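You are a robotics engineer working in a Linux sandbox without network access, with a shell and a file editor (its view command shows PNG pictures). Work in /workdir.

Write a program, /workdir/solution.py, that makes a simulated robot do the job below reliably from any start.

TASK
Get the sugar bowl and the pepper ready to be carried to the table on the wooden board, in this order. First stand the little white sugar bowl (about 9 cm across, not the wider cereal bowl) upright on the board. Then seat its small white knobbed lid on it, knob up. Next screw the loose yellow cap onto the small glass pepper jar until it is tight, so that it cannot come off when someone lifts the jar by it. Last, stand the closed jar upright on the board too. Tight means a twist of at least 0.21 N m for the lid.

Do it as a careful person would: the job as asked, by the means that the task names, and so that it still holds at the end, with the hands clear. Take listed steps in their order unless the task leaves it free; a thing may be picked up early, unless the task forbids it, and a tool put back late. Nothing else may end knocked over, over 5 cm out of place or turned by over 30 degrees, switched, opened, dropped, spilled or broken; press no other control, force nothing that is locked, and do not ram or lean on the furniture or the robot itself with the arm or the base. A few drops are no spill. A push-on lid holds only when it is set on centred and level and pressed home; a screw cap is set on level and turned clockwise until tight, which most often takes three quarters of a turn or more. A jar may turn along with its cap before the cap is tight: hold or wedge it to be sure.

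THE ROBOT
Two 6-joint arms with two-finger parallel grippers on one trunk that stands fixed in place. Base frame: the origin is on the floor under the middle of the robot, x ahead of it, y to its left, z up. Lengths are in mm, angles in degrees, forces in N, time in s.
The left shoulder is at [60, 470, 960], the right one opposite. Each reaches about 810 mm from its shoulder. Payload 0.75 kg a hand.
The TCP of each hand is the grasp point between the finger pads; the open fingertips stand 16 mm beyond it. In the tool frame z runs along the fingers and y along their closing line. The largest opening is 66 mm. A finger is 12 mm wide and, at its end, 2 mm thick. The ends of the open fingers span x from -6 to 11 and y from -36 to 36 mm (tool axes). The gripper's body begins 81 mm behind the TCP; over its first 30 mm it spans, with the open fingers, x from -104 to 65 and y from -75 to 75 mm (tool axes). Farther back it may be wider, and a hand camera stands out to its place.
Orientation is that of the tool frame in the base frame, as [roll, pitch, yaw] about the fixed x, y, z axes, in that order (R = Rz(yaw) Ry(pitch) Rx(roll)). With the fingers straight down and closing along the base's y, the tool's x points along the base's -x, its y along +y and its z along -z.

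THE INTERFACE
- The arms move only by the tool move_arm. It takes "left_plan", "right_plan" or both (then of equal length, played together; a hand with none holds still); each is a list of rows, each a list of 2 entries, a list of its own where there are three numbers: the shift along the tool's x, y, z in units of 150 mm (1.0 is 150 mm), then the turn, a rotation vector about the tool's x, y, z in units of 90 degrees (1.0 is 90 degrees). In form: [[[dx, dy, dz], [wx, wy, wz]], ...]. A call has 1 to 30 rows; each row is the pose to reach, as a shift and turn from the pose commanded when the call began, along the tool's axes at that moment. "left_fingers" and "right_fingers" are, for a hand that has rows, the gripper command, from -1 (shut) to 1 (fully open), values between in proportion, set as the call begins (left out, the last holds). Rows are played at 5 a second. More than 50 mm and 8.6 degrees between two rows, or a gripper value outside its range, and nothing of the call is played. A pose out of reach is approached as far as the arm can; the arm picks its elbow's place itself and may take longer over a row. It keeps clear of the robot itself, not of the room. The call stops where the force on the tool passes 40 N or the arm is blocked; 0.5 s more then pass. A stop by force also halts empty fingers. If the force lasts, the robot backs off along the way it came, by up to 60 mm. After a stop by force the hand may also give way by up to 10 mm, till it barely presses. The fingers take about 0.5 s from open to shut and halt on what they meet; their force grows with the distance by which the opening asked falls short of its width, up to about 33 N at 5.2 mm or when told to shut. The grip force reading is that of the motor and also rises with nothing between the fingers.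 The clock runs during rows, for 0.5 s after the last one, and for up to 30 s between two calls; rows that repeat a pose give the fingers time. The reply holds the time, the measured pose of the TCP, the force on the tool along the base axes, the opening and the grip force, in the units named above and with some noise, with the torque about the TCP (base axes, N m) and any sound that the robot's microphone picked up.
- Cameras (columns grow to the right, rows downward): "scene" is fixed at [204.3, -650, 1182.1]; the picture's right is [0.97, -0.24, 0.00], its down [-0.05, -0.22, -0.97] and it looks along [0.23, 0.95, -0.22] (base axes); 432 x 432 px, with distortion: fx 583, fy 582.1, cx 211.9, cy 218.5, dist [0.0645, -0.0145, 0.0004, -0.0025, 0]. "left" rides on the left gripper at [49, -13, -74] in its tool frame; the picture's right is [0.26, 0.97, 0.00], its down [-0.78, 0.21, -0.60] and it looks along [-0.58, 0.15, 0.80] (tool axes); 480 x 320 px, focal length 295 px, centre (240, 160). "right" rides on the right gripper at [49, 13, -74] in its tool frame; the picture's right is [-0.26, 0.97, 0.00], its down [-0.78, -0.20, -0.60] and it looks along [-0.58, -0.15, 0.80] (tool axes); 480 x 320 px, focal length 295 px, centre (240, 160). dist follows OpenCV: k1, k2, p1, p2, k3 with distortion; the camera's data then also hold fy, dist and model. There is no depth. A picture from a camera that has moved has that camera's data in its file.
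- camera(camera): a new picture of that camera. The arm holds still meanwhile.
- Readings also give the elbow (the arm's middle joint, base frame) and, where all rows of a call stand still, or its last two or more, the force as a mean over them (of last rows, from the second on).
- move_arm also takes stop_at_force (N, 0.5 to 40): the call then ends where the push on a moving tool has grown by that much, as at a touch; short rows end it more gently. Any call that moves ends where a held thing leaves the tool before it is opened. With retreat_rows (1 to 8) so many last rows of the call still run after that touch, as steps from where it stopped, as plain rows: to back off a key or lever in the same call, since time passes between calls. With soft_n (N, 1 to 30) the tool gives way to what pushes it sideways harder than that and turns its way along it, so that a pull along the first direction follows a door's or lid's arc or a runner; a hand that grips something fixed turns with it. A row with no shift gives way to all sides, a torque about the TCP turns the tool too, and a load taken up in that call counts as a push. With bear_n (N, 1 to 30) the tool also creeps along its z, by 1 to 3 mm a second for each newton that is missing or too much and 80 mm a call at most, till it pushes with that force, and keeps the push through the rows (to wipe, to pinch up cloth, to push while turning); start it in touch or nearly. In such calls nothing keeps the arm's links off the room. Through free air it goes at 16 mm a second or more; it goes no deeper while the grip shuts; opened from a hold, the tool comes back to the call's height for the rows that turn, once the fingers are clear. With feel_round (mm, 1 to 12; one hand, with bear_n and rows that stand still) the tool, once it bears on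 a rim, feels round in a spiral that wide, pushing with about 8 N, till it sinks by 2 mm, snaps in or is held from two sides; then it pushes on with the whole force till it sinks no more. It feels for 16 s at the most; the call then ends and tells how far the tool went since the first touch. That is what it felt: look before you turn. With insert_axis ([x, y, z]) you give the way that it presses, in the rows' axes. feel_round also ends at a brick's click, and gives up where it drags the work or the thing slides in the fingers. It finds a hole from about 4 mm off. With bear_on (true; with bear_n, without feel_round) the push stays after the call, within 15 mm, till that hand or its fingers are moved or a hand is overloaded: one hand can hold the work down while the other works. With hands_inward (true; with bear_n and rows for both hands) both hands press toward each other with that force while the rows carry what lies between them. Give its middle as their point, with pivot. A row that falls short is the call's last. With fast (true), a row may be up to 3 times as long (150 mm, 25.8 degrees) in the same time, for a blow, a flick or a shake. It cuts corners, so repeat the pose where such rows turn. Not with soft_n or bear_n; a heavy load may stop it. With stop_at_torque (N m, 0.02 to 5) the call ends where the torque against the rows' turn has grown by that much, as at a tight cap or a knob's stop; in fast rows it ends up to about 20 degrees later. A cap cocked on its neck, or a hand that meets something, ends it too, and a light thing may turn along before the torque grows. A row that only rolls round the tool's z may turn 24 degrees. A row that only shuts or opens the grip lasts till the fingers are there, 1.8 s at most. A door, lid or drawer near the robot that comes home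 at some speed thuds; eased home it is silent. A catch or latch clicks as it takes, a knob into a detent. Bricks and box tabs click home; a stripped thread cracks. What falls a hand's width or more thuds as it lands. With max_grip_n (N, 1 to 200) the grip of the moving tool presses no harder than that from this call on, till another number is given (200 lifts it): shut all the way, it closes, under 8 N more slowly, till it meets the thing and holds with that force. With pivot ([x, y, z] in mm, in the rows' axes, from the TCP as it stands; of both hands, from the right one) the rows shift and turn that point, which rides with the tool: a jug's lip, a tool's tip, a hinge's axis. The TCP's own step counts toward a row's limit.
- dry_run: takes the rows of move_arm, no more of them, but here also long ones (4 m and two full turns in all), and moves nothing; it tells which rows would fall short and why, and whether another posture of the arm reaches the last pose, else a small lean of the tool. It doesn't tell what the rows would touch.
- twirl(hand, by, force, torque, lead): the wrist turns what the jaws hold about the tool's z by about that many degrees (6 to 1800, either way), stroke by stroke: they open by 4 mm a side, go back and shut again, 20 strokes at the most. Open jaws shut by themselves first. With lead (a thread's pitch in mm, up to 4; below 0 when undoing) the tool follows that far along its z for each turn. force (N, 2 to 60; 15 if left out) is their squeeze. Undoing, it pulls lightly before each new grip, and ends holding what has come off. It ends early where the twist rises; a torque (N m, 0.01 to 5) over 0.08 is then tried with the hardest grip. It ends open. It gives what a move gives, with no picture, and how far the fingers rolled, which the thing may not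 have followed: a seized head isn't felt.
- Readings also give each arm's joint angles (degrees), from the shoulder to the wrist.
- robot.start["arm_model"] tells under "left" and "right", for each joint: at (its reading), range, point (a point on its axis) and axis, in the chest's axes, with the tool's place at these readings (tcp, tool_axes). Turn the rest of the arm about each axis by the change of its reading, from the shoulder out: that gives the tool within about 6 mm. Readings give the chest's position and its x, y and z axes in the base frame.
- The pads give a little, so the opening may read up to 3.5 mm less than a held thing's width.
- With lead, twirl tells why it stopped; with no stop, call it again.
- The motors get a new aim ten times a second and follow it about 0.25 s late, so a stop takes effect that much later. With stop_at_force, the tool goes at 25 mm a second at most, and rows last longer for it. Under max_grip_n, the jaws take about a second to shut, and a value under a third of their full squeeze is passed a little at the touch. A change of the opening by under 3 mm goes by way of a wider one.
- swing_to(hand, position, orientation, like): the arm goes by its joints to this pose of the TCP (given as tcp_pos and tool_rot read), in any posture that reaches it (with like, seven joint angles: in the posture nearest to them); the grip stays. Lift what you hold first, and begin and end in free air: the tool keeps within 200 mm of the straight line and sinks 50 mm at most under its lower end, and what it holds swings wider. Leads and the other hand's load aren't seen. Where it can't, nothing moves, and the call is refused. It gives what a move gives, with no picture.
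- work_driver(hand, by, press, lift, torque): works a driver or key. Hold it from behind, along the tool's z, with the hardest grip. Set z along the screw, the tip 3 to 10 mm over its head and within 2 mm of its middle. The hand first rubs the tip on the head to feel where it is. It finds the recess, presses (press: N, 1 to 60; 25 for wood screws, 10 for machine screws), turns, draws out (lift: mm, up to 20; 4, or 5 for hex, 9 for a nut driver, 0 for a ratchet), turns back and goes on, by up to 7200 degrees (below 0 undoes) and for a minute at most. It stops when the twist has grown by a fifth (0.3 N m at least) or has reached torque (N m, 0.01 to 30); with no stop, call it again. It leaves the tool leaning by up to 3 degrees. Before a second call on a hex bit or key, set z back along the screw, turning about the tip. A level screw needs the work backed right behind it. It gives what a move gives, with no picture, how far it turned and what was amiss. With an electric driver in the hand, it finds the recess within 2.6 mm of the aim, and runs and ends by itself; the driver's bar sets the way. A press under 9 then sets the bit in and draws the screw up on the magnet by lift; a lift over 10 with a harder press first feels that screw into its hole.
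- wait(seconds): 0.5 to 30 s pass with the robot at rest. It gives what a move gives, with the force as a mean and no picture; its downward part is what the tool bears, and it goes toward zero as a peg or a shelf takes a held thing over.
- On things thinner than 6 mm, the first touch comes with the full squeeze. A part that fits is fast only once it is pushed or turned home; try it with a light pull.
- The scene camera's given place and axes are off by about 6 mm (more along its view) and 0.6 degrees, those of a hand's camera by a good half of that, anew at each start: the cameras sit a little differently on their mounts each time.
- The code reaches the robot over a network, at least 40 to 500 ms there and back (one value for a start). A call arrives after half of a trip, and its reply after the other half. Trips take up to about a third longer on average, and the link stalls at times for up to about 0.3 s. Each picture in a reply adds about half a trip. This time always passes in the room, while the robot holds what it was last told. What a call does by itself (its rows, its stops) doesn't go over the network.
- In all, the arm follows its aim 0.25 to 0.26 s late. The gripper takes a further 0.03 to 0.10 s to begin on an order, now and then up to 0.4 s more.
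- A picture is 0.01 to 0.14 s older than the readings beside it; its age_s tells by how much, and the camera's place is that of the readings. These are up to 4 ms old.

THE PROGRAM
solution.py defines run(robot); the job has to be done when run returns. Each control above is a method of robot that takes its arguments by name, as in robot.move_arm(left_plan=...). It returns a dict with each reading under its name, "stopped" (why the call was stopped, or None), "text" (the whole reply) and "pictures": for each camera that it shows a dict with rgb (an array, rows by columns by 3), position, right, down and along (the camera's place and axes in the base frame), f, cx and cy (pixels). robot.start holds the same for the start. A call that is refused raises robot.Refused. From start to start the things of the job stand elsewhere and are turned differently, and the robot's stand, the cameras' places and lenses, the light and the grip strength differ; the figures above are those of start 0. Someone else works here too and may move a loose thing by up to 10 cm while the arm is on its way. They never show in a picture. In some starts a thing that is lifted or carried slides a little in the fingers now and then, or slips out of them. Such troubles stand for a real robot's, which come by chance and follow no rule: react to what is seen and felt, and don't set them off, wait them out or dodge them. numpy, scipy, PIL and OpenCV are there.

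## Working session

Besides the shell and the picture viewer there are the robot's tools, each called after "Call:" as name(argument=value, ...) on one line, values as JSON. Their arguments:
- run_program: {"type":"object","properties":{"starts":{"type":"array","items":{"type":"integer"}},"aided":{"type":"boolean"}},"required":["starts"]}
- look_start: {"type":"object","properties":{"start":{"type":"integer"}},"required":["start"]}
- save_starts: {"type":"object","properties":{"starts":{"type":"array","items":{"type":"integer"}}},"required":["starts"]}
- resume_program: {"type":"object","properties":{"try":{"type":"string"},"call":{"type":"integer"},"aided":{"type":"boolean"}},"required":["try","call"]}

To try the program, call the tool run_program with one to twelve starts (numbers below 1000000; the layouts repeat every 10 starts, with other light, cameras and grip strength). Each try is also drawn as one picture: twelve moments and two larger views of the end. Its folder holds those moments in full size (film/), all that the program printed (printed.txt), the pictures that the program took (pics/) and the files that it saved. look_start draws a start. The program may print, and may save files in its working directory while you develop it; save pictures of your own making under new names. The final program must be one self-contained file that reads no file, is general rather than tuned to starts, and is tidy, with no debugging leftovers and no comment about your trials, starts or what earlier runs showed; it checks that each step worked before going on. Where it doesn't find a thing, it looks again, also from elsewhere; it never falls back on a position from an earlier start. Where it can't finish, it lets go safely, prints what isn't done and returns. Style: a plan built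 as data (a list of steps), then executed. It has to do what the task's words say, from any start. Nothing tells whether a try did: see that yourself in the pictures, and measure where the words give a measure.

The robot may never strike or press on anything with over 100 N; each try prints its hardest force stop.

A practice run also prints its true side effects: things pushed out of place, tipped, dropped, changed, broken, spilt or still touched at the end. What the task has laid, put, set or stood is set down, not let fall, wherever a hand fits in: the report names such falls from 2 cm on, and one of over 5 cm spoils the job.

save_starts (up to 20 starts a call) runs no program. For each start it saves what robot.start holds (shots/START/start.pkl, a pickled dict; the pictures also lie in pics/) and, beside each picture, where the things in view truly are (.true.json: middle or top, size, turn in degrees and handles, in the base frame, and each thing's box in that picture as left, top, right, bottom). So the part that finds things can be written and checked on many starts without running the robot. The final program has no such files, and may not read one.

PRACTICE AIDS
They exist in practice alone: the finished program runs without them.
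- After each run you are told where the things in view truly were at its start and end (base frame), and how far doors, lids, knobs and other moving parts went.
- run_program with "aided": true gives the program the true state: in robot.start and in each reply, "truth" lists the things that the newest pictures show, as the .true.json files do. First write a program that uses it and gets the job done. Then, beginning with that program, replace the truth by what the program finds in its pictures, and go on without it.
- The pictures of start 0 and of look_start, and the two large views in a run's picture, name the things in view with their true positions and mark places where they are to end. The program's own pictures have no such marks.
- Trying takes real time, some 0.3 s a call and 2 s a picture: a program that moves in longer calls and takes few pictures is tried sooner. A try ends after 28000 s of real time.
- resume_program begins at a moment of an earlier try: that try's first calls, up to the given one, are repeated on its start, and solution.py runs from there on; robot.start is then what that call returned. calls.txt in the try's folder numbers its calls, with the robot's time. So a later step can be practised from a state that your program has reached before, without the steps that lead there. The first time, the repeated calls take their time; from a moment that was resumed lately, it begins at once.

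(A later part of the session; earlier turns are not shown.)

```bash
cd /workdir && sed -n 901,1378p solution.py
```

```text
    def hold_at(self, pose, joints=None):
        tcp, tool = self.pose(joints)
        self.hold = Pose((pose.foot - tcp) @ tool, pose.axis @ tool)

    def load(self, joints=None):
        """The pose of the held thing."""
        tcp, tool = self.pose(joints)
        return Pose(tcp + tool @ self.hold.foot, tool @ self.hold.axis)

    def check_load(self):
        """See how the held thing lies in the fingers now."""
        shape, grip, joints = self.held, GRIPS[self.held], self.joints
        if shape in JARS:
            view, first_pose = self.first_sight
            pose, joints = track(shape, first_pose, view, self.look()), view.joints
        elif shape is BOWL and self.width < self.gap - 0.6:
            # The fingers have slid toward its thin lip. One view doesn't tell how far, so allow for the most.
            pose = replace(self.load(), foot=self.load().foot - max(SLIDES) * UP, match=1.0)
        else:
            views, spread = [self.look()], [3, 3, 3, 5, 5]
            pose = fit(shape, views, self.load(), spread, grip.height)
            if shape is not BOWL and pose.match < 0.6 * shape.least_match:
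                pose = max((fit(shape, views, guess, spread, grip.height) for guess in self.slips()),
                           key=lambda pose: pose.match)
        before, self.gap = self.load(joints), self.width
        if pose.match > 0.3 and max(np.linalg.norm(pose.at(h) - before.at(h)) for h in (0, 25)) > grip.blur:
            self.hold_at(pose, joints)

    def slips(self):
        """Poses to which the held thing may have slid down, or swung about the fingers' closing line."""
        (tcp, tool), pose = self.pose(), self.load()
        pinch = tcp + tool @ GRIPS[self.held].pad
        for slide, angle in product(SLIDES, SWINGS):
            swing = turn(angle * tool[:, 1])
            yield Pose(pinch + swing @ (pose.foot - pinch) - slide * UP, swing @ pose.axis)

    def swivel(self):
        """How far the hand is turned out of the arm's plane."""
        tool = self.pose()[1]
        return (np.degrees(np.arctan2(-tool[0, 1], tool[1, 1])) - self.heading(self.load().foot) + 180) % 360 - 180

    def holding_at(self, foot, swivel):
        """The pose of the hand in which the held thing stands upright at `foot`."""
        tool = self.pose()[1]
        axis = tool @ self.hold.axis
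        righting = np.cross(axis, UP)
        tool = turn(lean(axis) * righting / (np.linalg.norm(righting) + 1e-9)) @ tool
        tool = tool @ turn([0, max(lean(-tool[:, 2]) - MOST_TILT, 0), 0])
        heading = np.degrees(np.arctan2(-tool[0, 1], tool[1, 1]))
        tool = turn((self.heading(foot) + swivel - heading) * UP) @ tool
        return foot - tool @ self.hold.foot, tool

    def route(self, goal, swivel):
        """The hand's poses, a centimetre apart, on the lowest way of the held thing to just over `goal`."""
        shape, grip, start, first = self.held, GRIPS[self.held], self.load().foot, self.swivel()
        terrain, room = self.counter.terrain(self, shape), inset(self.counter.working_area())
        body = shape.points[::8, ::6].reshape(-1, 3) @ self.hold.axes().T
        points = np.vstack([hand_points(self.width), self.hold.foot + body])
        across, ways = np.cross(goal - start, UP) / (span(start, goal) + 1e-9), []
        for bend in range(-100, 101, 20):
            shares = np.linspace(0, 1, int((span(start, goal) + abs(bend)) / 10) + 2)
            feet = start + np.outer(shares, goal - start) + np.outer(np.sin(np.pi * shares), bend * across)
            feet[:, 2] = self.counter.level
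            poses = [self.holding_at(foot, first + s * (swivel - first)) for foot, s in zip(feet, shares)]
            lifts = np.array([grip.clearance - headroom(terrain, tcp + points @ tool.T) for tcp, tool in poses])
            lifts = np.max(lifts - 1.5 * span(feet[:, None], feet), axis=1)
            astray = np.maximum(shape.radius + 15 - look_up(room, feet), 0)
            ways.append((lifts.max() + abs(bend) / 3 + astray.max(),
                         [(tcp + lift * UP, tool) for (tcp, tool), lift in zip(poses, lifts)]))
        ways = [way for _, way in sorted(ways, key=lambda way: way[0])]
        return next((way for way in ways if all(self.posture(*pose) is not None for pose in way[1:-1:3])), ways[0])

    def carry(self, goal, swivel):
        """Bring the held thing to just over `goal` leg by leg, and see before each how it lies in the fingers."""
        pace = GRIPS[self.held].pace
        for _ in range(12):
            self.check_load()
            first, *rest = self.route(goal, swivel)
            leg = rest if len(rest) < 1.4 * LEG else rest[:LEG]
            self.go(*first, step=pace, within=2.5)
            self.follow(self.through(leg, pace))
            if leg is rest:
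                return
        raise Trouble(f"the {self.name} hand finds no way with the {self.held.name}")

    def set_down(self, foot):
        """Lower the held thing onto what is under `foot`."""
        self.check_load()
        swivel = self.swivel()
        self.go(*self.holding_at(foot + 6 * UP, swivel), step=GRIPS[self.held].pace, within=1)
        if not self.presses():
            self.go(*self.holding_at(foot - 3 * UP, swivel), step=3)
        self.counter.poses[self.held] = Pose(at_height(self.load().foot, foot[2]), UP)

    def put_back(self):
        """Set what the hand holds down where it was taken from."""
        if self.held and GRIPS[self.held].widths[0] < self.width < GRIPS[self.held].widths[1]:
            foot = self.counter.poses[self.held].foot
            if np.linalg.norm(self.load().foot - foot) > 7:
                self.carry(foot, self.swivel())
                self.set_down(foot)

    def let_go(self):
        """Open the fingers and draw them back."""
        if self.held:
            self.fingers(GRIPS[self.held].opening)
            self.held = None
            tcp, tool = self.pose()
            self.go(tcp - 60 * tool[:, 2] + 5 * UP, tool, step=12)
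        if self.width < FULL_OPENING - 3:
            self.fingers(FULL_OPENING)


# ---------------------------------------------------------------- the job

LID_SEAT = 58           # the height of the lid's foot over the bowl's
CAP_SEAT = 85.5         # the height of the tight cap's foot over the jar's
THREAD_START = 89       # the same where the cap is just set on
CAP_LEAD = 1.1          # how far a held cap lags behind where it is seen, along the tool's x
TWIST = 0.28            # N m; what counts as tight, and the wrist's friction on top of it
STROKE = 120            # how far the wrist turns the cap before it takes a new grip
STROKE_OPENING = 54
TRIES = 8
HOLDING_GRIP = replace(JAR_GRIP, tilts=(85,))       # leaves room for the other hand over the jar
TURNING_GRIP = replace(CAP_GRIP, tilts=(0,))

# Where the cap is tried on the neck, from the jar's axis.
NECK_SEARCH = [np.zeros(3)] + [radius * direction(angle)
                               for radius, angle in product((1.8, 3.4), (0, 180, 60, 240, 120, 300))]

# The poses from which each hand looks over the counter: heading and distance from its shoulder, height, tilt, roll.
SURVEY = {
    "right": [(30, 300, 270, -10, 0), (52, 390, 260, -10, 40), (58, 450, 210, -5, 60), (45, 480, 190, 0, 130),
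              (50, 520, 170, 25, 0), (42, 470, 190, -5, -70), (40, 380, 170, -18, -20)],
    "left": [(-25, 280, 290, -12, 0), (-48, 360, 280, -10, -58), (-60, 500, 170, 0, -75), (-58, 450, 210, -5, -28),
             (-57, 560, 170, 25, 0), (-52, 490, 180, 0, 78), (-50, 420, 180, -15, 30), (-20, 420, 220, -5, 60)],
}


class Job:
    """The steps of the job, and the checks that tell whether each is done."""

    def __init__(self, robot):
        self.robot = robot
        self.counter = Counter()
        self.poses = self.counter.poses
        self.left, self.right = Hand(robot, "left", self.counter), Hand(robot, "right", self.counter)
        self.calibrated = self.tightened = False
        self.shifts = cycle((0, 1, -1))

    # -------- finding the things

    def survey(self):
        """Look over the whole counter, each time from other places, and find everything anew."""
        counter, views, shift = self.counter, [], next(self.shifts)
        for shape in filter(self.on_board, (BOWL, CLOSED_JAR)):
            views += self.left.look_around(self.poses[shape].at(shape.height))
        self.left.park()
        for hand in (self.right, self.left):
            for heading, distance, height, tilt, roll in SURVEY[hand.name]:
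                tcp = at_height(hand.shoulder + distance * direction(heading + 6 * shift), counter.level + height)
                hand.swing(tcp, hand.facing(tcp, tilt, roll - 20 * shift))
                views.append(hand.look())
            hand.park()
        if not self.calibrated:
            counter.level, miss = calibrate(counter.hands, views, counter.level)
            self.calibrated = miss < 1
        top = extent(views, "stone", counter.level)
        counter.board = extent(views, "wood", counter.level + BOARD_THICKNESS)
        if not (self.calibrated and top.any() and counter.board.any()):
            raise Trouble("the counter or the board wasn't seen")
        counter.front = MAP_ORIGIN[0] + np.percentile(top.argmax(1)[top.any(1)], 30)
        self.poses.clear()
        lid, cap = self.find(LID, views, LID_SEAT), self.find(CAP, views, CAP_SEAT)
        found = {CEREAL_BOWL: self.find(CEREAL_BOWL, views)}
        if lid.match > LID.least_match and lid.foot[2] > counter.surface(lid.foot) + LID_SEAT / 2:
            bowl = fit(BOWL, views, Pose(lid.foot - LID_SEAT * UP, UP), [3, 3, 0, 0, 0])
            found[BOWL] = replace(bowl, match=lid.match)
            found[LID] = fit(LID, views, lid, [3, 3, 3, 5, 5], LID.height / 2)
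        else:
            found.update({BOWL: self.find(BOWL, views), LID: lid})
        if cap.match > CAP.least_match and cap.foot[2] > counter.surface(cap.foot) + CAP_SEAT / 2:
            found[CLOSED_JAR] = replace(cap, foot=cap.foot - CAP_SEAT * UP)
        else:
            found.update({JAR: self.find(JAR, views), CAP: cap})
        self.poses.update({shape: pose for shape, pose in found.items() if pose.match > shape.least_match})

    def find(self, shape, views, seat=0):
        """The best match for a thing that stands on the counter or the board, or at the height `seat` over them."""
        counter = self.counter
        surfaces = ((counter.level, (MAP[..., 0] > counter.front) & ~counter.board),
                    (counter.level + BOARD_THICKNESS, counter.board))
        poses = [fit(shape, views, Pose(place, UP), [5, 5, 2 if height else 0, 0, 0])
                 for height, (level, area) in product({0, seat}, surfaces)
                 for place in likely_places(shape, views, level + height, area)]
        return max(poses, key=lambda pose: pose.match)

    def need(self, *shapes):
        for shape in shapes:
            if shape not in self.poses:
                raise Trouble(f"the {shape.name} wasn't found")

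    def refit(self, shape, views, spread, before=None):
        """Fit a thing anew where it should be."""
        before = before or self.poses[shape]
        pose = fit(shape, views, before, spread, shape.height / 2)
        if pose.match < 0.85 * shape.least_match:
            raise Trouble(f"the {shape.name} isn't where it should be")
        return pose

    def inspect(self, hand, shape):
        """Look at a standing thing from close by."""
        views = hand.look_around(self.poses[shape].at(0.7 * shape.height))
        self.poses[shape] = self.refit(shape, views, [4, 4, 0, 0, 0])

    def inspect_lid(self):
        self.poses[LID] = self.refit(LID, self.left.look_around(self.poses[LID].foot), [3, 3, 3, 5, 5])

    def inspect_jar(self):
        """See that the closed jar stands, with its cap low and level."""
        views = self.left.look_around(self.poses[CLOSED_JAR].at(CAP_SEAT))
        self.poses[CLOSED_JAR] = jar = self.refit(CLOSED_JAR, views, [4, 4, 0, 0, 0])
        cap = self.refit(CAP, views, [2, 2, 3, 4, 4], Pose(jar.at(CAP_SEAT), UP))
        self.tightened &= cap.foot[2] < jar.foot[2] + CAP_SEAT + 4 and lean(cap.axis) < 5

    # -------- moving the things

    def move(self, hand, shape, grip, goals):
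        """Set a thing down on the first goal that suits the hand, which keeps hold of it."""
        way = hand.way(shape, grip, goals)
        if way is None:
            self.bring_near(hand, shape, grip)
            way = hand.way(shape, grip, goals)
        if way is None:
            raise Trouble(f"the {hand.name} hand has no way to move the {shape.name}")
        self.transfer(hand, shape, grip, *way)

    def transfer(self, hand, shape, grip, goal, pinch, swivel):
        hand.take(shape, grip, pinch)
        if goal is self.poses[shape].foot:
            return
        hand.lift(10, step=4)
        hand.carry(goal, swivel)
        hand.set_down(goal)

    def bring_near(self, hand, shape, grip):
        """Move a thing, by either hand, to where `hand` can get at it with this grip."""
        foot, terrain = self.poses[shape].foot, self.counter.terrain(hand, shape)
        handy = 460 if hand is self.right else 620

        def cost(places):
            return span(places, foot) + 4 * np.maximum(span(places, hand.shoulder) - handy, 0)

        def suits(spot):
            return span(spot, foot) > 20 and any(hand.pinches(grip, spot + grip.height * UP, terrain))

        spots = list(islice(filter(suits, self.counter.spots(shape, False, cost)[:150]), 10))
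        for helper, other in ((self.right, self.left), (self.left, self.right)):
            way = helper.way(shape, GRIPS[shape], spots)
            if way:
                other.park()
                self.transfer(helper, shape, GRIPS[shape], *way)
                helper.let_go()
                self.inspect(helper, shape)
                helper.park()
                return
        raise Trouble(f"neither hand can get at the {shape.name}")

    def board_spots(self, shape, shift):
        wish = MAP[self.counter.board].mean(0) + shift
        return self.counter.spots(shape, True, lambda places: span(places, wish))

    def work_spots(self, jar):
        """Places for the jar at which the left hand can hold it while the right one gets the cap and turns it."""
        foot = self.poses[jar].foot

        def cost(places):
            to_left, to_right = span(places, self.left.shoulder), span(places, self.right.shoulder)
            faults = [to_left - 715, to_right - 485, (self.counter.front + 75 - places[:, 0]) / 2]
            if CAP in self.poses:
                wrists = places + (self.left.shoulder[:2] - places) * 130 / to_left[:, None]
                faults += [85 - span(places, self.poses[CAP].foot), 180 - span(wrists, self.poses[CAP].foot)]
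            return span(places, foot) + 4 * np.maximum(faults, 0).sum(0)

        good_enough = cost(foot[None, :2])[0] < 70 and not look_up(self.counter.board, foot)
        return [foot] * int(good_enough) + self.counter.spots(jar, False, cost)

    def cap_pinch(self, *ignored):
        terrain = self.counter.terrain(self.right, CAP, *ignored)
        return next(self.right.pinches(TURNING_GRIP, self.poses[CAP].at(TURNING_GRIP.height), terrain), None)

    def hold_jar(self, jar):
        """Have the left hand hold the jar upright and down on the counter, where the right one can work on it."""
        left, before = self.left, self.poses[jar]
        self.move(left, jar, HOLDING_GRIP, self.work_spots(jar))
        if self.poses[jar] is not before:
            left.fingers(FULL_OPENING)      # lets it settle upright
            point = self.poses[jar].at(HOLDING_GRIP.height)
            left.go(*left.pinch(HOLDING_GRIP, point, *HOLDING_GRIP.tilts, left.swivel(), 0), step=4, within=1.5)
            left.hold_at(self.poses[jar])
            left.fingers(0)
        left.go(*left.holding_at(self.poses[jar].foot - 5 * UP, left.swivel()), step=3)
        self.inspect(self.right, jar)
        self.pause()
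        left.hold_at(self.poses[jar])

    def pause(self):
        """Let things come to rest, and read both arms."""
        reply = self.robot.wait(seconds=1)
        for hand in self.counter.hands:
            hand.notice(reply)

    def follow_jar(self):
        """The held jar's pose; the left hand gives way with it when it is pushed."""
        self.pause()
        jar = self.poses[self.left.held]
        jar.foot = at_height(self.left.load().at(HOLDING_GRIP.height), jar.foot[2])
        return jar

    def set_cap_on(self):
        right, jar, pinch = self.right, self.poses[JAR], self.cap_pinch()
        if pinch is None:
            raise Trouble("the right hand can't get at the cap")
        self.tightened = False
        right.take(CAP, TURNING_GRIP, pinch)
        right.lift(10, step=4)
        right.carry(jar.at(JAR.height), STROKE / 2)
        for shift in NECK_SEARCH:
            right.check_load()
            jar = self.follow_jar()
            tcp, tool = right.holding_at(jar.at(JAR.height + 4) + shift, STROKE / 2)
            right.go(tcp + CAP_LEAD * tool[:, 0], tool, step=6, within=0.7)
            right.sink(right.load().foot[2] - jar.foot[2] - THREAD_START + 2)
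            self.pause()
            if right.load().foot[2] < jar.foot[2] + THREAD_START + 5:
                self.poses[CLOSED_JAR] = self.poses.pop(JAR)
                del self.poses[CAP]
                self.left.held, right.held = CLOSED_JAR, None
                right.fingers(STROKE_OPENING)       # lets it settle level
                return
            right.lift(10, step=4)
        raise Trouble("the cap doesn't go onto the neck")

    def over_cap(self):
        """The pose in which the right hand begins a stroke."""
        point = self.poses[CLOSED_JAR].at(CAP_SEAT + 2 + TURNING_GRIP.height)
        return self.right.pinch(TURNING_GRIP, point, 0, STROKE / 2, 0)

    def stroke(self):
        """Turn the cap as far as the wrist goes or the cap allows; gives the angle and whether the cap resisted."""
        right = self.right
        self.follow_jar()
        right.go(*self.over_cap(), step=6, within=1)
        if not CAP_GRIP.widths[0] < right.fingers(0) < CAP_GRIP.widths[1]:
            raise Trouble("the cap isn't on the jar")
        right.sink(5)       # a light push makes the thread take
        first = right.joints[5]
        stopped = right.roll(STROKE, stop_at_torque=TWIST)["stopped"]
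        if stopped and "torque" not in stopped:
            raise Trouble(f"the right hand was {stopped}")
        for _ in range(3 if stopped else 0):        # takes up the twist that the stop has let go
            right.roll(4)
            if -right.twist > 1.2 * TWIST:
                break
        angle, twist = right.joints[5] - first, -right.twist
        right.fingers(STROKE_OPENING)
        right.roll(-angle)
        return angle, bool(stopped) and twist > TWIST

    def tighten(self):
        """Turn the cap until it resists. A cocked one resists early, but settles when it is let go."""
        turned = in_a_row = 0
        for _ in range(10):
            angle, resisted = self.stroke()
            turned, in_a_row = turned + angle, in_a_row + 1 if resisted else 0
            self.tightened = in_a_row >= (1 if turned > 200 else 2)
            if self.tightened:
                break
        self.right.lift(30)
        self.right.fingers(FULL_OPENING)
        self.right.park()

    def clear_hands(self):
        """Put down what the hands hold and take them away, as far as that can be done."""
        for hand in (self.right, self.left):
            for action in (hand.put_back, hand.let_go, hand.rise, hand.park):
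                try:
                    action()
                except (Trouble, self.robot.Refused) as trouble:
                    print(f"Trouble: {trouble}")

    # -------- the steps

    def stand_bowl(self):
        self.need(BOWL)
        self.move(self.left, BOWL, RIM_GRIP, self.board_spots(BOWL, [30, 65]))
        self.left.let_go()
        self.inspect(self.left, BOWL)

    def seat_lid(self):
        self.need(LID)
        self.move(self.left, LID, KNOB_GRIP, [self.poses[BOWL].at(LID_SEAT)])
        self.left.let_go()
        self.inspect_lid()

    def screw_cap(self):
        if CLOSED_JAR not in self.poses:
            self.need(JAR, CAP)
            if self.cap_pinch(JAR) is None:
                self.bring_near(self.right, CAP, TURNING_GRIP)
            self.hold_jar(JAR)
            self.set_cap_on()
        else:
            self.hold_jar(CLOSED_JAR)
            tcp, tool = self.over_cap()
            self.right.travel(tcp + 40 * UP, tool)
            self.right.fingers(STROKE_OPENING)
        self.tighten()
        self.left.let_go()      # the twist may have rolled the jar out of the grip
        self.inspect_jar()

    def stand_jar(self):
        self.move(self.left, CLOSED_JAR, JAR_GRIP, self.board_spots(CLOSED_JAR, [-10, -90]))
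        self.left.let_go()
        self.inspect_jar()

    # -------- the checks

    def on_board(self, shape):
        pose = self.poses.get(shape)
        return (pose is not None and abs(pose.foot[2] - self.counter.level - BOARD_THICKNESS) < 6
                and look_up(inset(self.counter.board), pose.foot) > shape.radius)

    def bowl_stands(self):
        return self.on_board(BOWL)

    def lid_is_seated(self):
        if BOWL not in self.poses or LID not in self.poses:
            return False
        seat, lid = self.poses[BOWL].at(LID_SEAT), self.poses[LID]
        return span(lid.foot, seat) < 7 and abs(lid.foot[2] - seat[2]) < 4.5 and lean(lid.axis) < 3.5

    def cap_is_tight(self):
        return self.tightened and CLOSED_JAR in self.poses

    def jar_stands(self):
        return self.on_board(CLOSED_JAR)


# Each step: what it is, how it is done, and how to tell that it is done.
PLAN = [
    ("stand the sugar bowl on the board", Job.stand_bowl, Job.bowl_stands),
    ("seat the lid on the sugar bowl", Job.seat_lid, Job.lid_is_seated),
    ("screw the cap tight onto the pepper jar", Job.screw_cap, Job.cap_is_tight),
    ("stand the pepper jar on the board", Job.stand_jar, Job.jar_stands),
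]


def run(robot):
    job = Job(robot)
    for _ in range(TRIES):
        try:
            job.survey()
            for name, do, is_done in PLAN:
                if not is_done(job):
                    do(job)
                if not is_done(job):
                    raise Trouble(f"couldn't {name}")
            job.inspect_lid()
            job.clear_hands()
            if all(is_done(job) for _, _, is_done in PLAN):
                print("Done.")
                return
        except (Trouble, robot.Refused) as trouble:
            print(f"Trouble: {trouble}")
            job.clear_hands()
    print("Not done:", "; ".join(name for name, _, is_done in PLAN if not is_done(job)))
```

Call:
run_program(starts=[100,101,102,103,104,105,106,107,108,109], aided=false)

```text
start 100: the program ran to its end; ended at 495 s after 256 calls; force stops 0; side effects: none; picture: runs/025_start100/film.png
truly, at the start (base frame, mm): sugar bowl middle [494.0, -21.0, 882.0], turned -104.0 degrees; sugar bowl lid middle [349.0, -64.0, 868.0], turned -107.0 degrees; spice jar middle [457.0, -116.0, 900.0], turned -84.0 degrees; lid middle [430.0, -190.0, 859.0], turned 90.0 degrees; wooden board middle [422.0, 305.0, 861.0], turned 90.0 degrees; kitchen scale tare button middle [624.0, 255.0, 869.0], slid to -0.0 (shut 0.0, open 2.0); cereal bowl middle [640.0, 90.0, 884.0], turned -90.0 degrees; spoon middle [600.0, -130.0, 859.0], turned 94.0 degrees; top bench drawer middle [511.0, 129.0, 706.0], slid to 0.0 (shut 0.0, open 400.0)
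truly, at the end (base frame, mm): sugar bowl middle [457.0, 361.0, 904.0], turned -71.0 degrees; chopping board top [422.0, 305.0, 872.0], turned 90.0 degrees; sugar bowl lid middle [458.0, 361.0, 948.0], turned -61.0 degrees; spice jar middle [410.0, 213.0, 922.0], turned -63.0 degrees; lid middle [410.0, 213.0, 967.0], turned -154.0 degrees; wooden board middle [422.0, 305.0, 861.0], turned 90.0 degrees; lid middle [650.0, 485.0, 1014.0], turned -90.0 degrees; rice jar middle [650.0, 485.0, 934.0], turned -90.0 degrees; tongs middle [595.0, -564.0, 865.0], turned 90.0 degrees; mug middle [650.0, -350.0, 897.0], turned 150.0 degrees; kitchen scale tare button middle [624.0, 255.0, 869.0], slid to -0.0 (shut 0.0, open 2.0)
truly, parts that move: kitchen scale tare button slides from 0 (shut) to 2 (open) mm: -0 at the start, -0 to -0 on the way, -0 at the end; top bench drawer slides from 0 (shut) to 400 (open) mm: 0 at the start, 0 to 0 on the way, 0 at the end; rice cooker heat dial turns from 210 (shut) to 0 (open) degrees: 210 at the start, 210 to 210 on the way, 210 at the end
Done.

start 101: the program ran to its end; ended at 455 s after 257 calls; force stops 0; side effects: none; picture: runs/025_start101/film.png
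truly, at the start (base frame, mm): sugar bowl middle [500.0, -50.0, 882.0], turned 90.0 degrees; chopping board top [435.0, 200.0, 872.0], turned 90.0 degrees; sugar bowl lid middle [348.0, -55.0, 868.0], turned -118.0 degrees; spice jar middle [435.0, -162.0, 900.0], turned -63.0 degrees; lid middle [430.0, -240.0, 859.0], turned 90.0 degrees; wooden board middle [435.0, 200.0, 861.0], turned 90.0 degrees; spoon middle [600.0, -180.0, 859.0], turned 94.0 degrees; cereal bowl middle [640.0, 40.0, 884.0], turned -90.0 degrees; kitchen scale tare button middle [624.0, 205.0, 869.0], slid to -0.0 (shut 0.0, open 2.0); top bench drawer middle [511.0, 79.0, 706.0], slid to 0.0 (shut 0.0, open 400.0)
truly, at the end (base frame, mm): sugar bowl middle [466.0, 272.0, 904.0], turned 113.0 degrees; chopping board top [435.0, 200.0, 872.0], turned 90.0 degrees; sugar bowl lid middle [466.0, 271.0, 948.0], turned -83.0 degrees; spice jar middle [421.0, 108.0, 922.0], turned -35.0 degrees; wooden board middle [435.0, 200.0, 861.0], turned 90.0 degrees; lid middle [421.0, 108.0, 967.0], turned -72.0 degrees; lid middle [650.0, 435.0, 1014.0], turned -90.0 degrees; rice jar middle [650.0, 435.0, 934.0], turned -90.0 degrees; mug middle [650.0, -400.0, 897.0], turned 150.0 degrees
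truly, parts that move: kitchen scale tare button slides from 0 (shut) to 2 (open) mm: -0 at the start, -0 to -0 on the way, -0 at the end; top bench drawer slides from 0 (shut) to 400 (open) mm: 0 at the start, 0 to 0 on the way, 0 at the end; rice cooker heat dial turns from 210 (shut) to 0 (open) degrees: 210 at the start, 210 to 210 on the way, 210 at the end; middle bench drawer slides from 0 (shut) to 400 (open) mm: 0 at the start, 0 to 0 on the way, 0 at the end
Done.

start 102: the program ran to its end; ended at 462 s after 261 calls; force stops 0; side effects: none; picture: runs/025_start102/film.png
truly, at the start (base frame, mm): sugar bowl middle [448.0, -17.0, 882.0], turned -91.0 degrees; chopping board top [435.0, 250.0, 872.0], turned 90.0 degrees; sugar bowl lid middle [344.0, -11.0, 868.0], turned 178.0 degrees; spice jar middle [386.0, -121.0, 900.0], turned 119.0 degrees; lid middle [430.0, -190.0, 859.0], turned 90.0 degrees; wooden board middle [435.0, 250.0, 861.0], turned 90.0 degrees; spoon middle [600.0, -130.0, 859.0], turned 94.0 degrees; mug middle [650.0, -350.0, 897.0], turned 150.0 degrees; rice cooker heat dial middle [713.0, -130.0, 902.0], turned to 210.0 degrees (shut 210.0, open 0.0); cereal bowl middle [640.0, 90.0, 884.0], turned -90.0 degrees
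truly, at the end (base frame, mm): sugar bowl middle [470.0, 318.0, 904.0], turned -61.0 degrees; chopping board top [435.0, 250.0, 872.0], turned 90.0 degrees; sugar bowl lid middle [470.0, 318.0, 948.0], turned -143.0 degrees; spice jar middle [424.0, 151.0, 922.0], turned 136.0 degrees; lid middle [424.0, 151.0, 967.0], turned -144.0 degrees; wooden board middle [435.0, 250.0, 861.0], turned 90.0 degrees; rice jar middle [650.0, 485.0, 934.0], turned -90.0 degrees; tongs middle [595.0, -564.0, 865.0], turned 90.0 degrees; mug middle [650.0, -350.0, 897.0], turned 150.0 degrees; kitchen scale tare button middle [624.0, 255.0, 869.0], slid to -0.0 (shut 0.0, open 2.0)
truly, parts that move: rice cooker heat dial turns from 210 (shut) to 0 (open) degrees: 210 at the start, 210 to 210 on the way, 210 at the end; kitchen scale tare button slides from 0 (shut) to 2 (open) mm: -0 at the start, -0 to -0 on the way, -0 at the end; top bench drawer slides from 0 (shut) to 400 (open) mm: 0 at the start, 0 to 0 on the way, 0 at the end; toaster browning dial turns from 0 (shut) to 250 (open) degrees: 100 at the start, 100 to 100 on the way, 100 at the end
Done.

start 103: the program ran to its end; ended at 474 s after 261 calls; force stops 0; side effects: none; picture: runs/025_start103/film.png
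truly, at the start (base frame, mm): sugar bowl middle [487.0, -2.0, 882.0], turned -165.0 degrees; chopping board top [408.0, 363.0, 872.0], turned 94.0 degrees; sugar bowl lid middle [339.0, 65.0, 868.0], turned -52.0 degrees; spice jar middle [488.0, -139.0, 900.0], turned 88.0 degrees; lid middle [430.0, -190.0, 859.0], turned 90.0 degrees; wooden board middle [408.0, 363.0, 861.0], turned 94.0 degrees; kitchen scale tare button middle [624.0, 255.0, 869.0], slid to -0.0 (shut 0.0, open 2.0); cereal bowl middle [640.0, 90.0, 884.0], turned -90.0 degrees; spoon middle [600.0, -130.0, 859.0], turned 94.0 degrees; top bench drawer middle [511.0, 129.0, 706.0], slid to 0.0 (shut 0.0, open 400.0)
truly, at the end (base frame, mm): sugar bowl middle [440.0, 425.0, 904.0], turned -128.0 degrees; chopping board top [408.0, 363.0, 872.0], turned 94.0 degrees; sugar bowl lid middle [440.0, 426.0, 948.0], turned -3.0 degrees; spice jar middle [395.0, 272.0, 922.0], turned 107.0 degrees; lid middle [395.0, 272.0, 967.0], turned -151.0 degrees; wooden board middle [408.0, 363.0, 861.0], turned 94.0 degrees; lid middle [650.0, 485.0, 1014.0], turned -90.0 degrees; rice jar middle [650.0, 485.0, 934.0], turned -90.0 degrees; tongs middle [595.0, -564.0, 865.0], turned 90.0 degrees; mug middle [650.0, -350.0, 897.0], turned 150.0 degrees; kitchen scale tare button middle [624.0, 255.0, 869.0], slid to -0.0 (shut 0.0, open 2.0)
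truly, parts that move: kitchen scale tare button slides from 0 (shut) to 2 (open) mm: -0 at the start, -0 to -0 on the way, -0 at the end; top bench drawer slides from 0 (shut) to 400 (open) mm: 0 at the start, 0 to 0 on the way, 0 at the end; rice cooker heat dial turns from 210 (shut) to 0 (open) degrees: 210 at the start, 210 to 210 on the way, 210 at the end; middle bench drawer slides from 0 (shut) to 400 (open) mm: 0 at the start, 0 to 0 on the way, 0 at the end
Done.

start 104: the program ran to its end; ended at 686 s after 280 calls; force stops 0; side effects: none; picture: runs/025_start104/film.png
truly, at the start (base frame, mm): sugar bowl middle [439.0, 51.0, 882.0], turned 2.0 degrees; chopping board top [435.0, 300.0, 872.0], turned 90.0 degrees; sugar bowl lid middle [331.0, 40.0, 868.0], turned 6.0 degrees; spice jar middle [345.0, -81.0, 900.0], turned 143.0 degrees; lid middle [430.0, -140.0, 859.0], turned 90.0 degrees; wooden board middle [435.0, 300.0, 861.0], turned 90.0 degrees; kitchen scale tare button middle [624.0, 305.0, 869.0], slid to -0.0 (shut 0.0, open 2.0); spoon middle [600.0, -80.0, 859.0], turned 94.0 degrees; cereal bowl middle [640.0, 140.0, 884.0], turned -90.0 degrees; top bench drawer middle [511.0, 179.0, 706.0], slid to 0.0 (shut 0.0, open 400.0)
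truly, at the end (base frame, mm): sugar bowl middle [461.0, 360.0, 904.0], turned 39.0 degrees; chopping board top [435.0, 300.0, 872.0], turned 90.0 degrees; sugar bowl lid middle [461.0, 360.0, 948.0], turned 37.0 degrees; spice jar middle [415.0, 195.0, 922.0], turned 159.0 degrees; lid middle [415.0, 195.0, 967.0], turned -112.0 degrees; wooden board middle [435.0, 300.0, 861.0], turned 90.0 degrees; tongs middle [596.0, -514.0, 865.0], turned 90.0 degrees; kitchen scale tare button middle [624.0, 305.0, 869.0], slid to -0.0 (shut 0.0, open 2.0); rice jar middle [650.0, 535.0, 934.0], turned -90.0 degrees; mug middle [650.0, -300.0, 897.0], turned 150.0 degrees
truly, parts that move: kitchen scale tare button slides from 0 (shut) to 2 (open) mm: -0 at the start, -0 to -0 on the way, -0 at the end; top bench drawer slides from 0 (shut) to 400 (open) mm: 0 at the start, 0 to 0 on the way, 0 at the end; rice cooker heat dial turns from 210 (shut) to 0 (open) degrees: 210 at the start, 210 to 210 on the way, 210 at the end
Trouble: the sugar bowl's lid isn't where it was
Done.

start 105: the program ran to its end; ended at 643 s after 280 calls; force stops 0; side effects: none; picture: runs/025_start105/film.png
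truly, at the start (base frame, mm): sugar bowl middle [500.0, 0.0, 882.0], turned 90.0 degrees; chopping board top [435.0, 250.0, 872.0], turned 90.0 degrees; sugar bowl lid middle [351.0, 3.0, 868.0], turned -175.0 degrees; spice jar middle [343.0, -160.0, 900.0], turned 54.0 degrees; lid middle [430.0, -190.0, 859.0], turned 90.0 degrees; wooden board middle [435.0, 250.0, 861.0], turned 90.0 degrees; spoon middle [600.0, -130.0, 859.0], turned 94.0 degrees; cereal bowl middle [640.0, 90.0, 884.0], turned -90.0 degrees; kitchen scale tare button middle [624.0, 255.0, 869.0], slid to -0.0 (shut 0.0, open 2.0); top bench drawer middle [511.0, 129.0, 706.0], slid to 0.0 (shut 0.0, open 400.0)
truly, at the end (base frame, mm): sugar bowl middle [471.0, 312.0, 904.0], turned 122.0 degrees; chopping board top [435.0, 250.0, 872.0], turned 90.0 degrees; sugar bowl lid middle [472.0, 312.0, 948.0], turned -138.0 degrees; spice jar middle [423.0, 162.0, 922.0], turned 75.0 degrees; lid middle [423.0, 162.0, 967.0], turned 174.0 degrees; wooden board middle [435.0, 250.0, 861.0], turned 90.0 degrees; rice jar middle [650.0, 485.0, 934.0], turned -90.0 degrees; tongs middle [595.0, -564.0, 865.0], turned 90.0 degrees; kitchen scale tare button middle [624.0, 255.0, 869.0], slid to -0.0 (shut 0.0, open 2.0); mug middle [650.0, -350.0, 897.0], turned 150.0 degrees
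truly, parts that move: kitchen scale tare button slides from 0 (shut) to 2 (open) mm: -0 at the start, -0 to -0 on the way, -0 at the end; top bench drawer slides from 0 (shut) to 400 (open) mm: 0 at the start, 0 to 0 on the way, 0 at the end; rice cooker heat dial turns from 210 (shut) to 0 (open) degrees: 210 at the start, 210 to 210 on the way, 210 at the end
Trouble: the sugar bowl isn't where it was
Done.

start 106: the program ran to its end; ended at 449 s after 238 calls; force stops 0; side effects: none; picture: runs/025_start106/film.png
truly, at the start (base frame, mm): sugar bowl middle [550.0, 50.0, 882.0], turned 90.0 degrees; chopping board top [485.0, 300.0, 872.0], turned 90.0 degrees; sugar bowl lid middle [435.0, 24.0, 868.0], turned 179.0 degrees; spice jar middle [389.0, -119.0, 900.0], turned 72.0 degrees; lid middle [480.0, -140.0, 859.0], turned 90.0 degrees; wooden board middle [485.0, 300.0, 861.0], turned 90.0 degrees; spoon middle [650.0, -80.0, 859.0], turned 94.0 degrees
truly, at the end (base frame, mm): sugar bowl middle [517.0, 357.0, 904.0], turned 116.0 degrees; chopping board top [485.0, 300.0, 872.0], turned 90.0 degrees; sugar bowl lid middle [517.0, 357.0, 948.0], turned -147.0 degrees; spice jar middle [469.0, 208.0, 922.0], turned 101.0 degrees; lid middle [469.0, 208.0, 967.0], turned 148.0 degrees; wooden board middle [485.0, 300.0, 861.0], turned 90.0 degrees
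truly, parts that move: top bench drawer slides from 0 (shut) to 400 (open) mm: 0 at the start, 0 to 0 on the way, 0 at the end; rice cooker heat dial turns from 210 (shut) to 0 (open) degrees: 210 at the start, 210 to 210 on the way, 210 at the end; kitchen scale tare button slides from 0 (shut) to 2 (open) mm: -0 at the start, -0 to -0 on the way, -0 at the end; middle bench drawer slides from 0 (shut) to 400 (open) mm: 0 at the start, 0 to 0 on the way, 0 at the end
Done.

start 107: the program ran to its end; ended at 453 s after 249 calls; force stops 0; side effects: none; picture: runs/025_start107/film.png
truly, at the start (base frame, mm): sugar bowl middle [482.0, 58.0, 882.0], turned 5.0 degrees; chopping board top [435.0, 300.0, 872.0], turned 90.0 degrees; sugar bowl lid middle [351.0, 49.0, 868.0], turned 14.0 degrees; spice jar middle [462.0, -73.0, 900.0], turned 21.0 degrees; lid middle [430.0, -140.0, 859.0], turned 90.0 degrees; wooden board middle [435.0, 300.0, 861.0], turned 90.0 degrees; spoon middle [600.0, -80.0, 859.0], turned 94.0 degrees; cereal bowl middle [640.0, 140.0, 884.0], turned -90.0 degrees; kitchen scale tare button middle [624.0, 305.0, 869.0], slid to -0.0 (shut 0.0, open 2.0); top bench drawer middle [511.0, 179.0, 706.0], slid to 0.0 (shut 0.0, open 400.0)
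truly, at the end (base frame, mm): sugar bowl middle [461.0, 356.0, 904.0], turned 35.0 degrees; chopping board top [435.0, 300.0, 872.0], turned 90.0 degrees; sugar bowl lid middle [462.0, 356.0, 948.0], turned 53.0 degrees; spice jar middle [431.0, 205.0, 922.0], turned 38.0 degrees; lid middle [431.0, 205.0, 967.0], turned 174.0 degrees; wooden board middle [435.0, 300.0, 861.0], turned 90.0 degrees; lid middle [650.0, 535.0, 1014.0], turned -90.0 degrees; tongs middle [596.0, -514.0, 865.0], turned 90.0 degrees; kitchen scale tare button middle [624.0, 305.0, 869.0], slid to -0.0 (shut 0.0, open 2.0); rice jar middle [650.0, 535.0, 934.0], turned -90.0 degrees
truly, parts that move: kitchen scale tare button slides from 0 (shut) to 2 (open) mm: -0 at the start, -0 to -0 on the way, -0 at the end; top bench drawer slides from 0 (shut) to 400 (open) mm: 0 at the start, 0 to 0 on the way, 0 at the end; rice cooker heat dial turns from 210 (shut) to 0 (open) degrees: 210 at the start, 210 to 210 on the way, 210 at the end
Done.

start 108: the program ran to its end; ended at 506 s after 251 calls; force stops 0; side effects: none; picture: runs/025_start108/film.png
truly, at the start (base frame, mm): sugar bowl middle [453.0, -2.0, 882.0], turned -26.0 degrees; chopping board top [416.0, 369.0, 872.0], turned -87.0 degrees; sugar bowl lid middle [331.0, -11.0, 868.0], turned 1.0 degrees; spice jar middle [463.0, -118.0, 900.0], turned 137.0 degrees; lid middle [430.0, -190.0, 859.0], turned 90.0 degrees; spoon middle [600.0, -130.0, 859.0], turned 94.0 degrees; wooden board middle [416.0, 369.0, 861.0], turned -87.0 degrees; cereal bowl middle [640.0, 90.0, 884.0], turned -90.0 degrees
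truly, at the end (base frame, mm): sugar bowl middle [444.0, 435.0, 904.0], turned 18.0 degrees; chopping board top [416.0, 369.0, 872.0], turned -87.0 degrees; sugar bowl lid middle [445.0, 434.0, 948.0], turned 55.0 degrees; spice jar middle [397.0, 268.0, 922.0], turned 163.0 degrees; lid middle [397.0, 268.0, 967.0], turned -164.0 degrees; wooden board middle [416.0, 369.0, 861.0], turned -87.0 degrees; lid middle [650.0, 485.0, 1014.0], turned -90.0 degrees; rice jar middle [650.0, 485.0, 934.0], turned -90.0 degrees; tongs middle [596.0, -564.0, 865.0], turned 90.0 degrees; kitchen scale tare button middle [624.0, 255.0, 869.0], slid to -0.0 (shut 0.0, open 2.0); mug middle [650.0, -350.0, 897.0], turned 150.0 degrees
truly, parts that move: kitchen scale tare button slides from 0 (shut) to 2 (open) mm: -0 at the start, -0 to -0 on the way, -0 at the end; rice cooker heat dial turns from 210 (shut) to 0 (open) degrees: 210 at the start, 210 to 210 on the way, 210 at the end; top bench drawer slides from 0 (shut) to 400 (open) mm: 0 at the start, 0 to 0 on the way, 0 at the end; middle bench drawer slides from 0 (shut) to 400 (open) mm: 0 at the start, 0 to 0 on the way, 0 at the end; lunch box catch turns from 0 (shut) to 90 (open) degrees: 0 at the start, 0 to 0 on the way, 0 at the end
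Done.

start 109: the program ran to its end; ended at 516 s after 257 calls; force stops 0; side effects: none; picture: runs/025_start109/film.png
truly, at the start (base frame, mm): sugar bowl middle [477.0, -110.0, 882.0], turned 88.0 degrees; chopping board top [435.0, 250.0, 872.0], turned 90.0 degrees; sugar bowl lid middle [362.0, -38.0, 868.0], turned 173.0 degrees; spice jar middle [367.0, -178.0, 900.0], turned -32.0 degrees; wooden board middle [435.0, 250.0, 861.0], turned 90.0 degrees; lid middle [430.0, -190.0, 859.0], turned 90.0 degrees; tongs middle [595.0, -564.0, 865.0], turned 90.0 degrees; cereal bowl middle [640.0, 90.0, 884.0], turned -90.0 degrees; spoon middle [600.0, -130.0, 859.0], turned 94.0 degrees; top bench drawer middle [511.0, 129.0, 706.0], slid to 0.0 (shut 0.0, open 400.0); kitchen scale tare button middle [624.0, 255.0, 869.0], slid to -0.0 (shut 0.0, open 2.0)
truly, at the end (base frame, mm): sugar bowl middle [468.0, 312.0, 904.0], turned 108.0 degrees; chopping board top [435.0, 250.0, 872.0], turned 90.0 degrees; sugar bowl lid middle [467.0, 312.0, 948.0], turned -149.0 degrees; spice jar middle [428.0, 153.0, 922.0], turned -13.0 degrees; lid middle [428.0, 153.0, 967.0], turned -174.0 degrees; wooden board middle [435.0, 250.0, 861.0], turned 90.0 degrees; lid middle [650.0, 485.0, 1014.0], turned -90.0 degrees; rice jar middle [650.0, 485.0, 934.0], turned -90.0 degrees; tongs middle [595.0, -564.0, 865.0], turned 90.0 degrees; mug middle [650.0, -350.0, 897.0], turned 150.0 degrees; kitchen scale tare button middle [624.0, 255.0, 869.0], slid to -0.0 (shut 0.0, open 2.0)
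truly, parts that move: top bench drawer slides from 0 (shut) to 400 (open) mm: 0 at the start, 0 to 0 on the way, 0 at the end; kitchen scale tare button slides from 0 (shut) to 2 (open) mm: -0 at the start, -0 to -0 on the way, -0 at the end; rice cooker heat dial turns from 210 (shut) to 0 (open) degrees: 210 at the start, 210 to 210 on the way, 210 at the end; toaster cancel button slides from 0 (shut) to 2 (open) mm: -0 at the start, -0 to -0 on the way, -0 at the end
Done.
```

```bash
cd /workdir && ls runs/025_start100 && wc -l runs/025_start100/calls.txt && grep -n -i "torque" runs/025_start100/calls.txt | cut -c1-400 | head -20; sed -n 190,215p runs/025_start100/calls.txt | cut -c1-300
```

```text
calls.txt
film
film.png
pics
printed.txt
solution.py
256 runs/025_start100/calls.txt
190 368.5 s move_arm
191 370.4 s move_arm
192 372.4 s move_arm
193 373.8 s move_arm
194 374.9 s move_arm
195 376.0 s move_arm
196 377.9 s move_arm
197 379.4 s move_arm
198 383.9 s move_arm
199 385.8 s move_arm
200 388.1 s move_arm
201 390.4 s move_arm
202 393.0 s swing_to
203 394.1 s move_arm
204 394.3 s camera
205 399.7 s move_arm
206 399.9 s camera
207 401.1 s move_arm
208 404.4 s move_arm
209 404.6 s camera
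210 406.3 s move_arm
211 408.7 s swing_to
212 411.4 s move_arm
213 412.4 s move_arm
214 413.5 s move_arm
215 414.6 s move_arm
```

View /workdir/runs/025_start100/film.png

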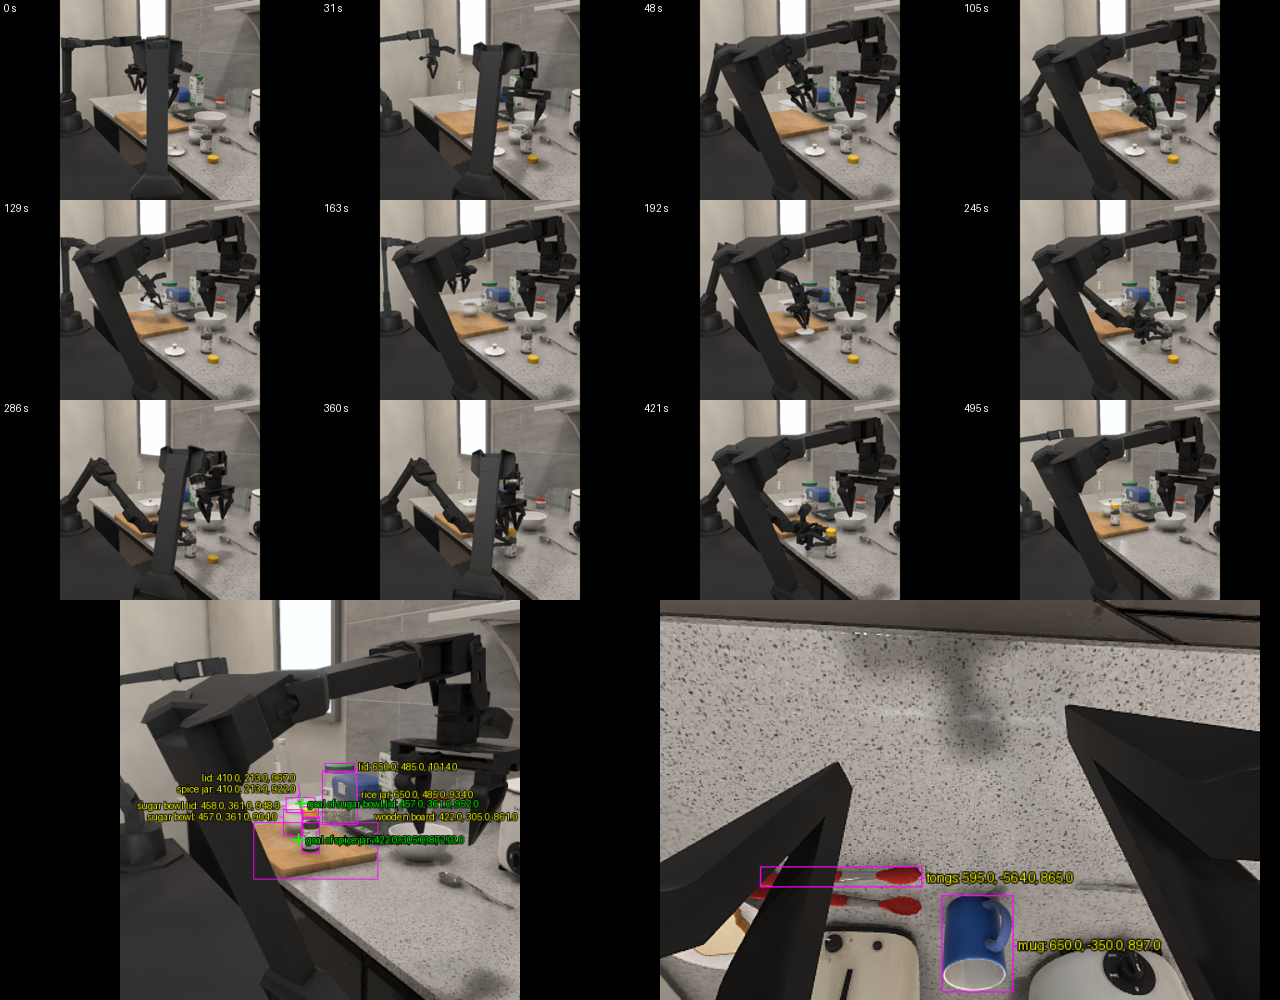

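```bash
cd /workdir && cp solution.py /tmp/final_025.py && cat dev/resume.py | head -40; for s in 100 101 106; do echo == $s; awk '{printf "%s:%s:%s ", $1,$2,substr($4,1,4)}' runs/025_start$s/calls.txt | tr ' ' '\n' | sed -n 150,215p | tr '\n' ' '; echo; done
```

```text
"""python3 dev/resume.py RUN CALL PROBE.py -> solution.py which restores the job at that snapshot and runs probe(job)"""
import sys,pickle,base64,zlib,glob
run,call,probe=sys.argv[1],int(sys.argv[2]),sys.argv[3]
L=pickle.load(open(f'/workdir/runs/{run}/log.pkl','rb')); start=dict(L[0][2]); start.pop('truth',None)
start['pictures']={k:{a:b for a,b in v.items() if a!='rgb'} for k,v in start['pictures'].items()}
snap=pickle.load(open(f'/workdir/runs/{run}/snaps.pkl','rb'))[call]
blob=base64.b64encode(zlib.compress(pickle.dumps((start,snap))))
src=''.join(open(f).read() for f in sorted(glob.glob('/workdir/parts/[0-9]*.py')))+open(probe).read()+f'''
def run(robot):
    import base64, zlib
    start, snap = _pickle.loads(zlib.decompress(base64.b64decode({blob!r})))
    robot.start = start; LOG[0] = ('start', {{}}, start); robot.offset = snap['offset']
    job = Job(robot); C = job.counter; job.calibrated = True; job.tightened = snap['tightened']
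    S = {{s.name: s for s in globals().values() if isinstance(s, Shape)}}
    C.level, C.front, C.board = snap['level'], snap['front'], np.unpackbits(snap['board'])[:MAP_SIZE[0] * MAP_SIZE[1]].reshape(MAP_SIZE[::-1]) > 0
    C.poses.update({{S[k]: Pose(*v) for k, v in snap['poses'].items()}})
    for h, d in zip(C.hands, snap['hands']):
        h.__dict__.update(d); h.held = S.get(d['held']); h.hold = d['hold'] and Pose(*d['hold'])
    robot.calibrated(C)
    probe(job)
'''+open('/workdir/parts/hook.py').read()
open('/workdir/solution.py','w').write(src)
== 100
150:292.6:came 151:294.6:move 152:296.5:move 153:298.2:move 154:298.4:came 155:301.1:move 156:305.8:move 157:306.0:came 158:307.8:wait 159:309.5:move 160:310.6:move 161:312.8:move 162:314.5:wait 163:316.4:move 164:318.1:wait 165:319.4:move 166:320.4:move 167:322.3:move 168:323.8:move 169:328.5:move 170:330.3:move 171:334.8:move 172:336.5:wait 173:338.0:move 174:339.1:move 175:340.9:move 176:342.4:move 177:346.9:move 178:348.8:move 179:353.3:move 180:355.0:wait 181:356.3:move 182:357.4:move 183:358.5:move 184:359.6:move 185:360.7:move 186:361.8:move 187:363.7:move 188:365.1:move 189:367.4:move 190:368.5:move 191:370.4:move 192:372.4:move 193:373.8:move 194:374.9:move 195:376.0:move 196:377.9:move 197:379.4:move 198:383.9:move 199:385.8:move 200:388.1:move 201:390.4:move 202:393.0:swin 203:394.1:move 204:394.3:came 205:399.7:move 206:399.9:came 207:401.1:move 208:404.4:move 209:404.6:came 210:406.3:move 211:408.7:swin 212:411.4:move 213:412.4:move 214:413.5:move 215:414.6:move 
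== 101
150:269.4:move 151:270.9:move 152:271.0:came 153:273.7:move 154:280.1:move 155:280.1:came 156:281.7:wait 157:283.1:move 158:284.1:move 159:286.2:move 160:287.8:wait 161:289.9:move 162:291.5:wait 163:292.4:move 164:293.6:move 165:294.5:move 166:295.5:move 167:296.4:move 168:297.4:move 169:298.4:move 170:299.3:move 171:300.2:move 172:302.0:move 173:303.4:move 174:307.7:move 175:309.9:move 176:314.3:move 177:315.8:wait 178:317.0:move 179:317.9:move 180:318.9:move 181:320.6:move 182:322.0:move 183:326.4:move 184:329.0:move 185:333.3:move 186:334.9:wait 187:336.0:move 188:337.2:move 189:338.9:move 190:340.3:move 191:342.1:move 192:343.1:move 193:344.8:move 194:346.4:move 195:347.5:move 196:349.7:move 197:350.9:move 198:355.2:move 199:356.9:move 200:359.1:move 201:361.3:move 202:363.6:swin 203:364.6:move 204:364.6:came 205:370.1:move 206:370.1:came 207:373.3:move 208:373.4:came 209:374.7:move 210:376.6:swin 211:378.8:move 212:379.9:move 213:380.9:move 214:381.0:came 215:382.2:move 
== 106
150:282.7:move 151:283.7:move 152:285.5:move 153:286.9:move 154:291.3:move 155:293.9:move 156:298.3:move 157:299.9:wait 158:301.1:move 159:302.1:move 160:303.1:move 161:304.9:move 162:306.3:move 163:310.7:move 164:313.3:move 165:317.7:move 166:319.3:wait 167:320.5:move 168:321.5:move 169:322.5:move 170:324.3:move 171:325.7:move 172:327.9:move 173:328.9:move 174:330.7:move 175:332.7:move 176:333.9:move 177:334.9:move 178:337.1:move 179:338.3:move 180:342.7:move 181:344.4:move 182:346.6:move 183:348.9:move 184:351.4:swin 185:352.4:move 186:352.5:came 187:357.8:move 188:357.9:came 189:358.9:move 190:362.1:move 191:362.2:came 192:363.8:move 193:366.1:swin 194:368.7:move 195:369.9:move 196:370.9:move 197:371.0:came 198:372.2:move 199:373.2:move 200:373.3:came 201:375.2:move 202:377.0:move 203:377.1:came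 204:378.7:move 205:380.3:move 206:380.4:came 207:382.1:move 208:388.5:move 209:391.5:move 210:391.6:came 211:393.0:move 212:399.4:move 213:401.8:move 214:401.9:came 215:403.4:move 
```

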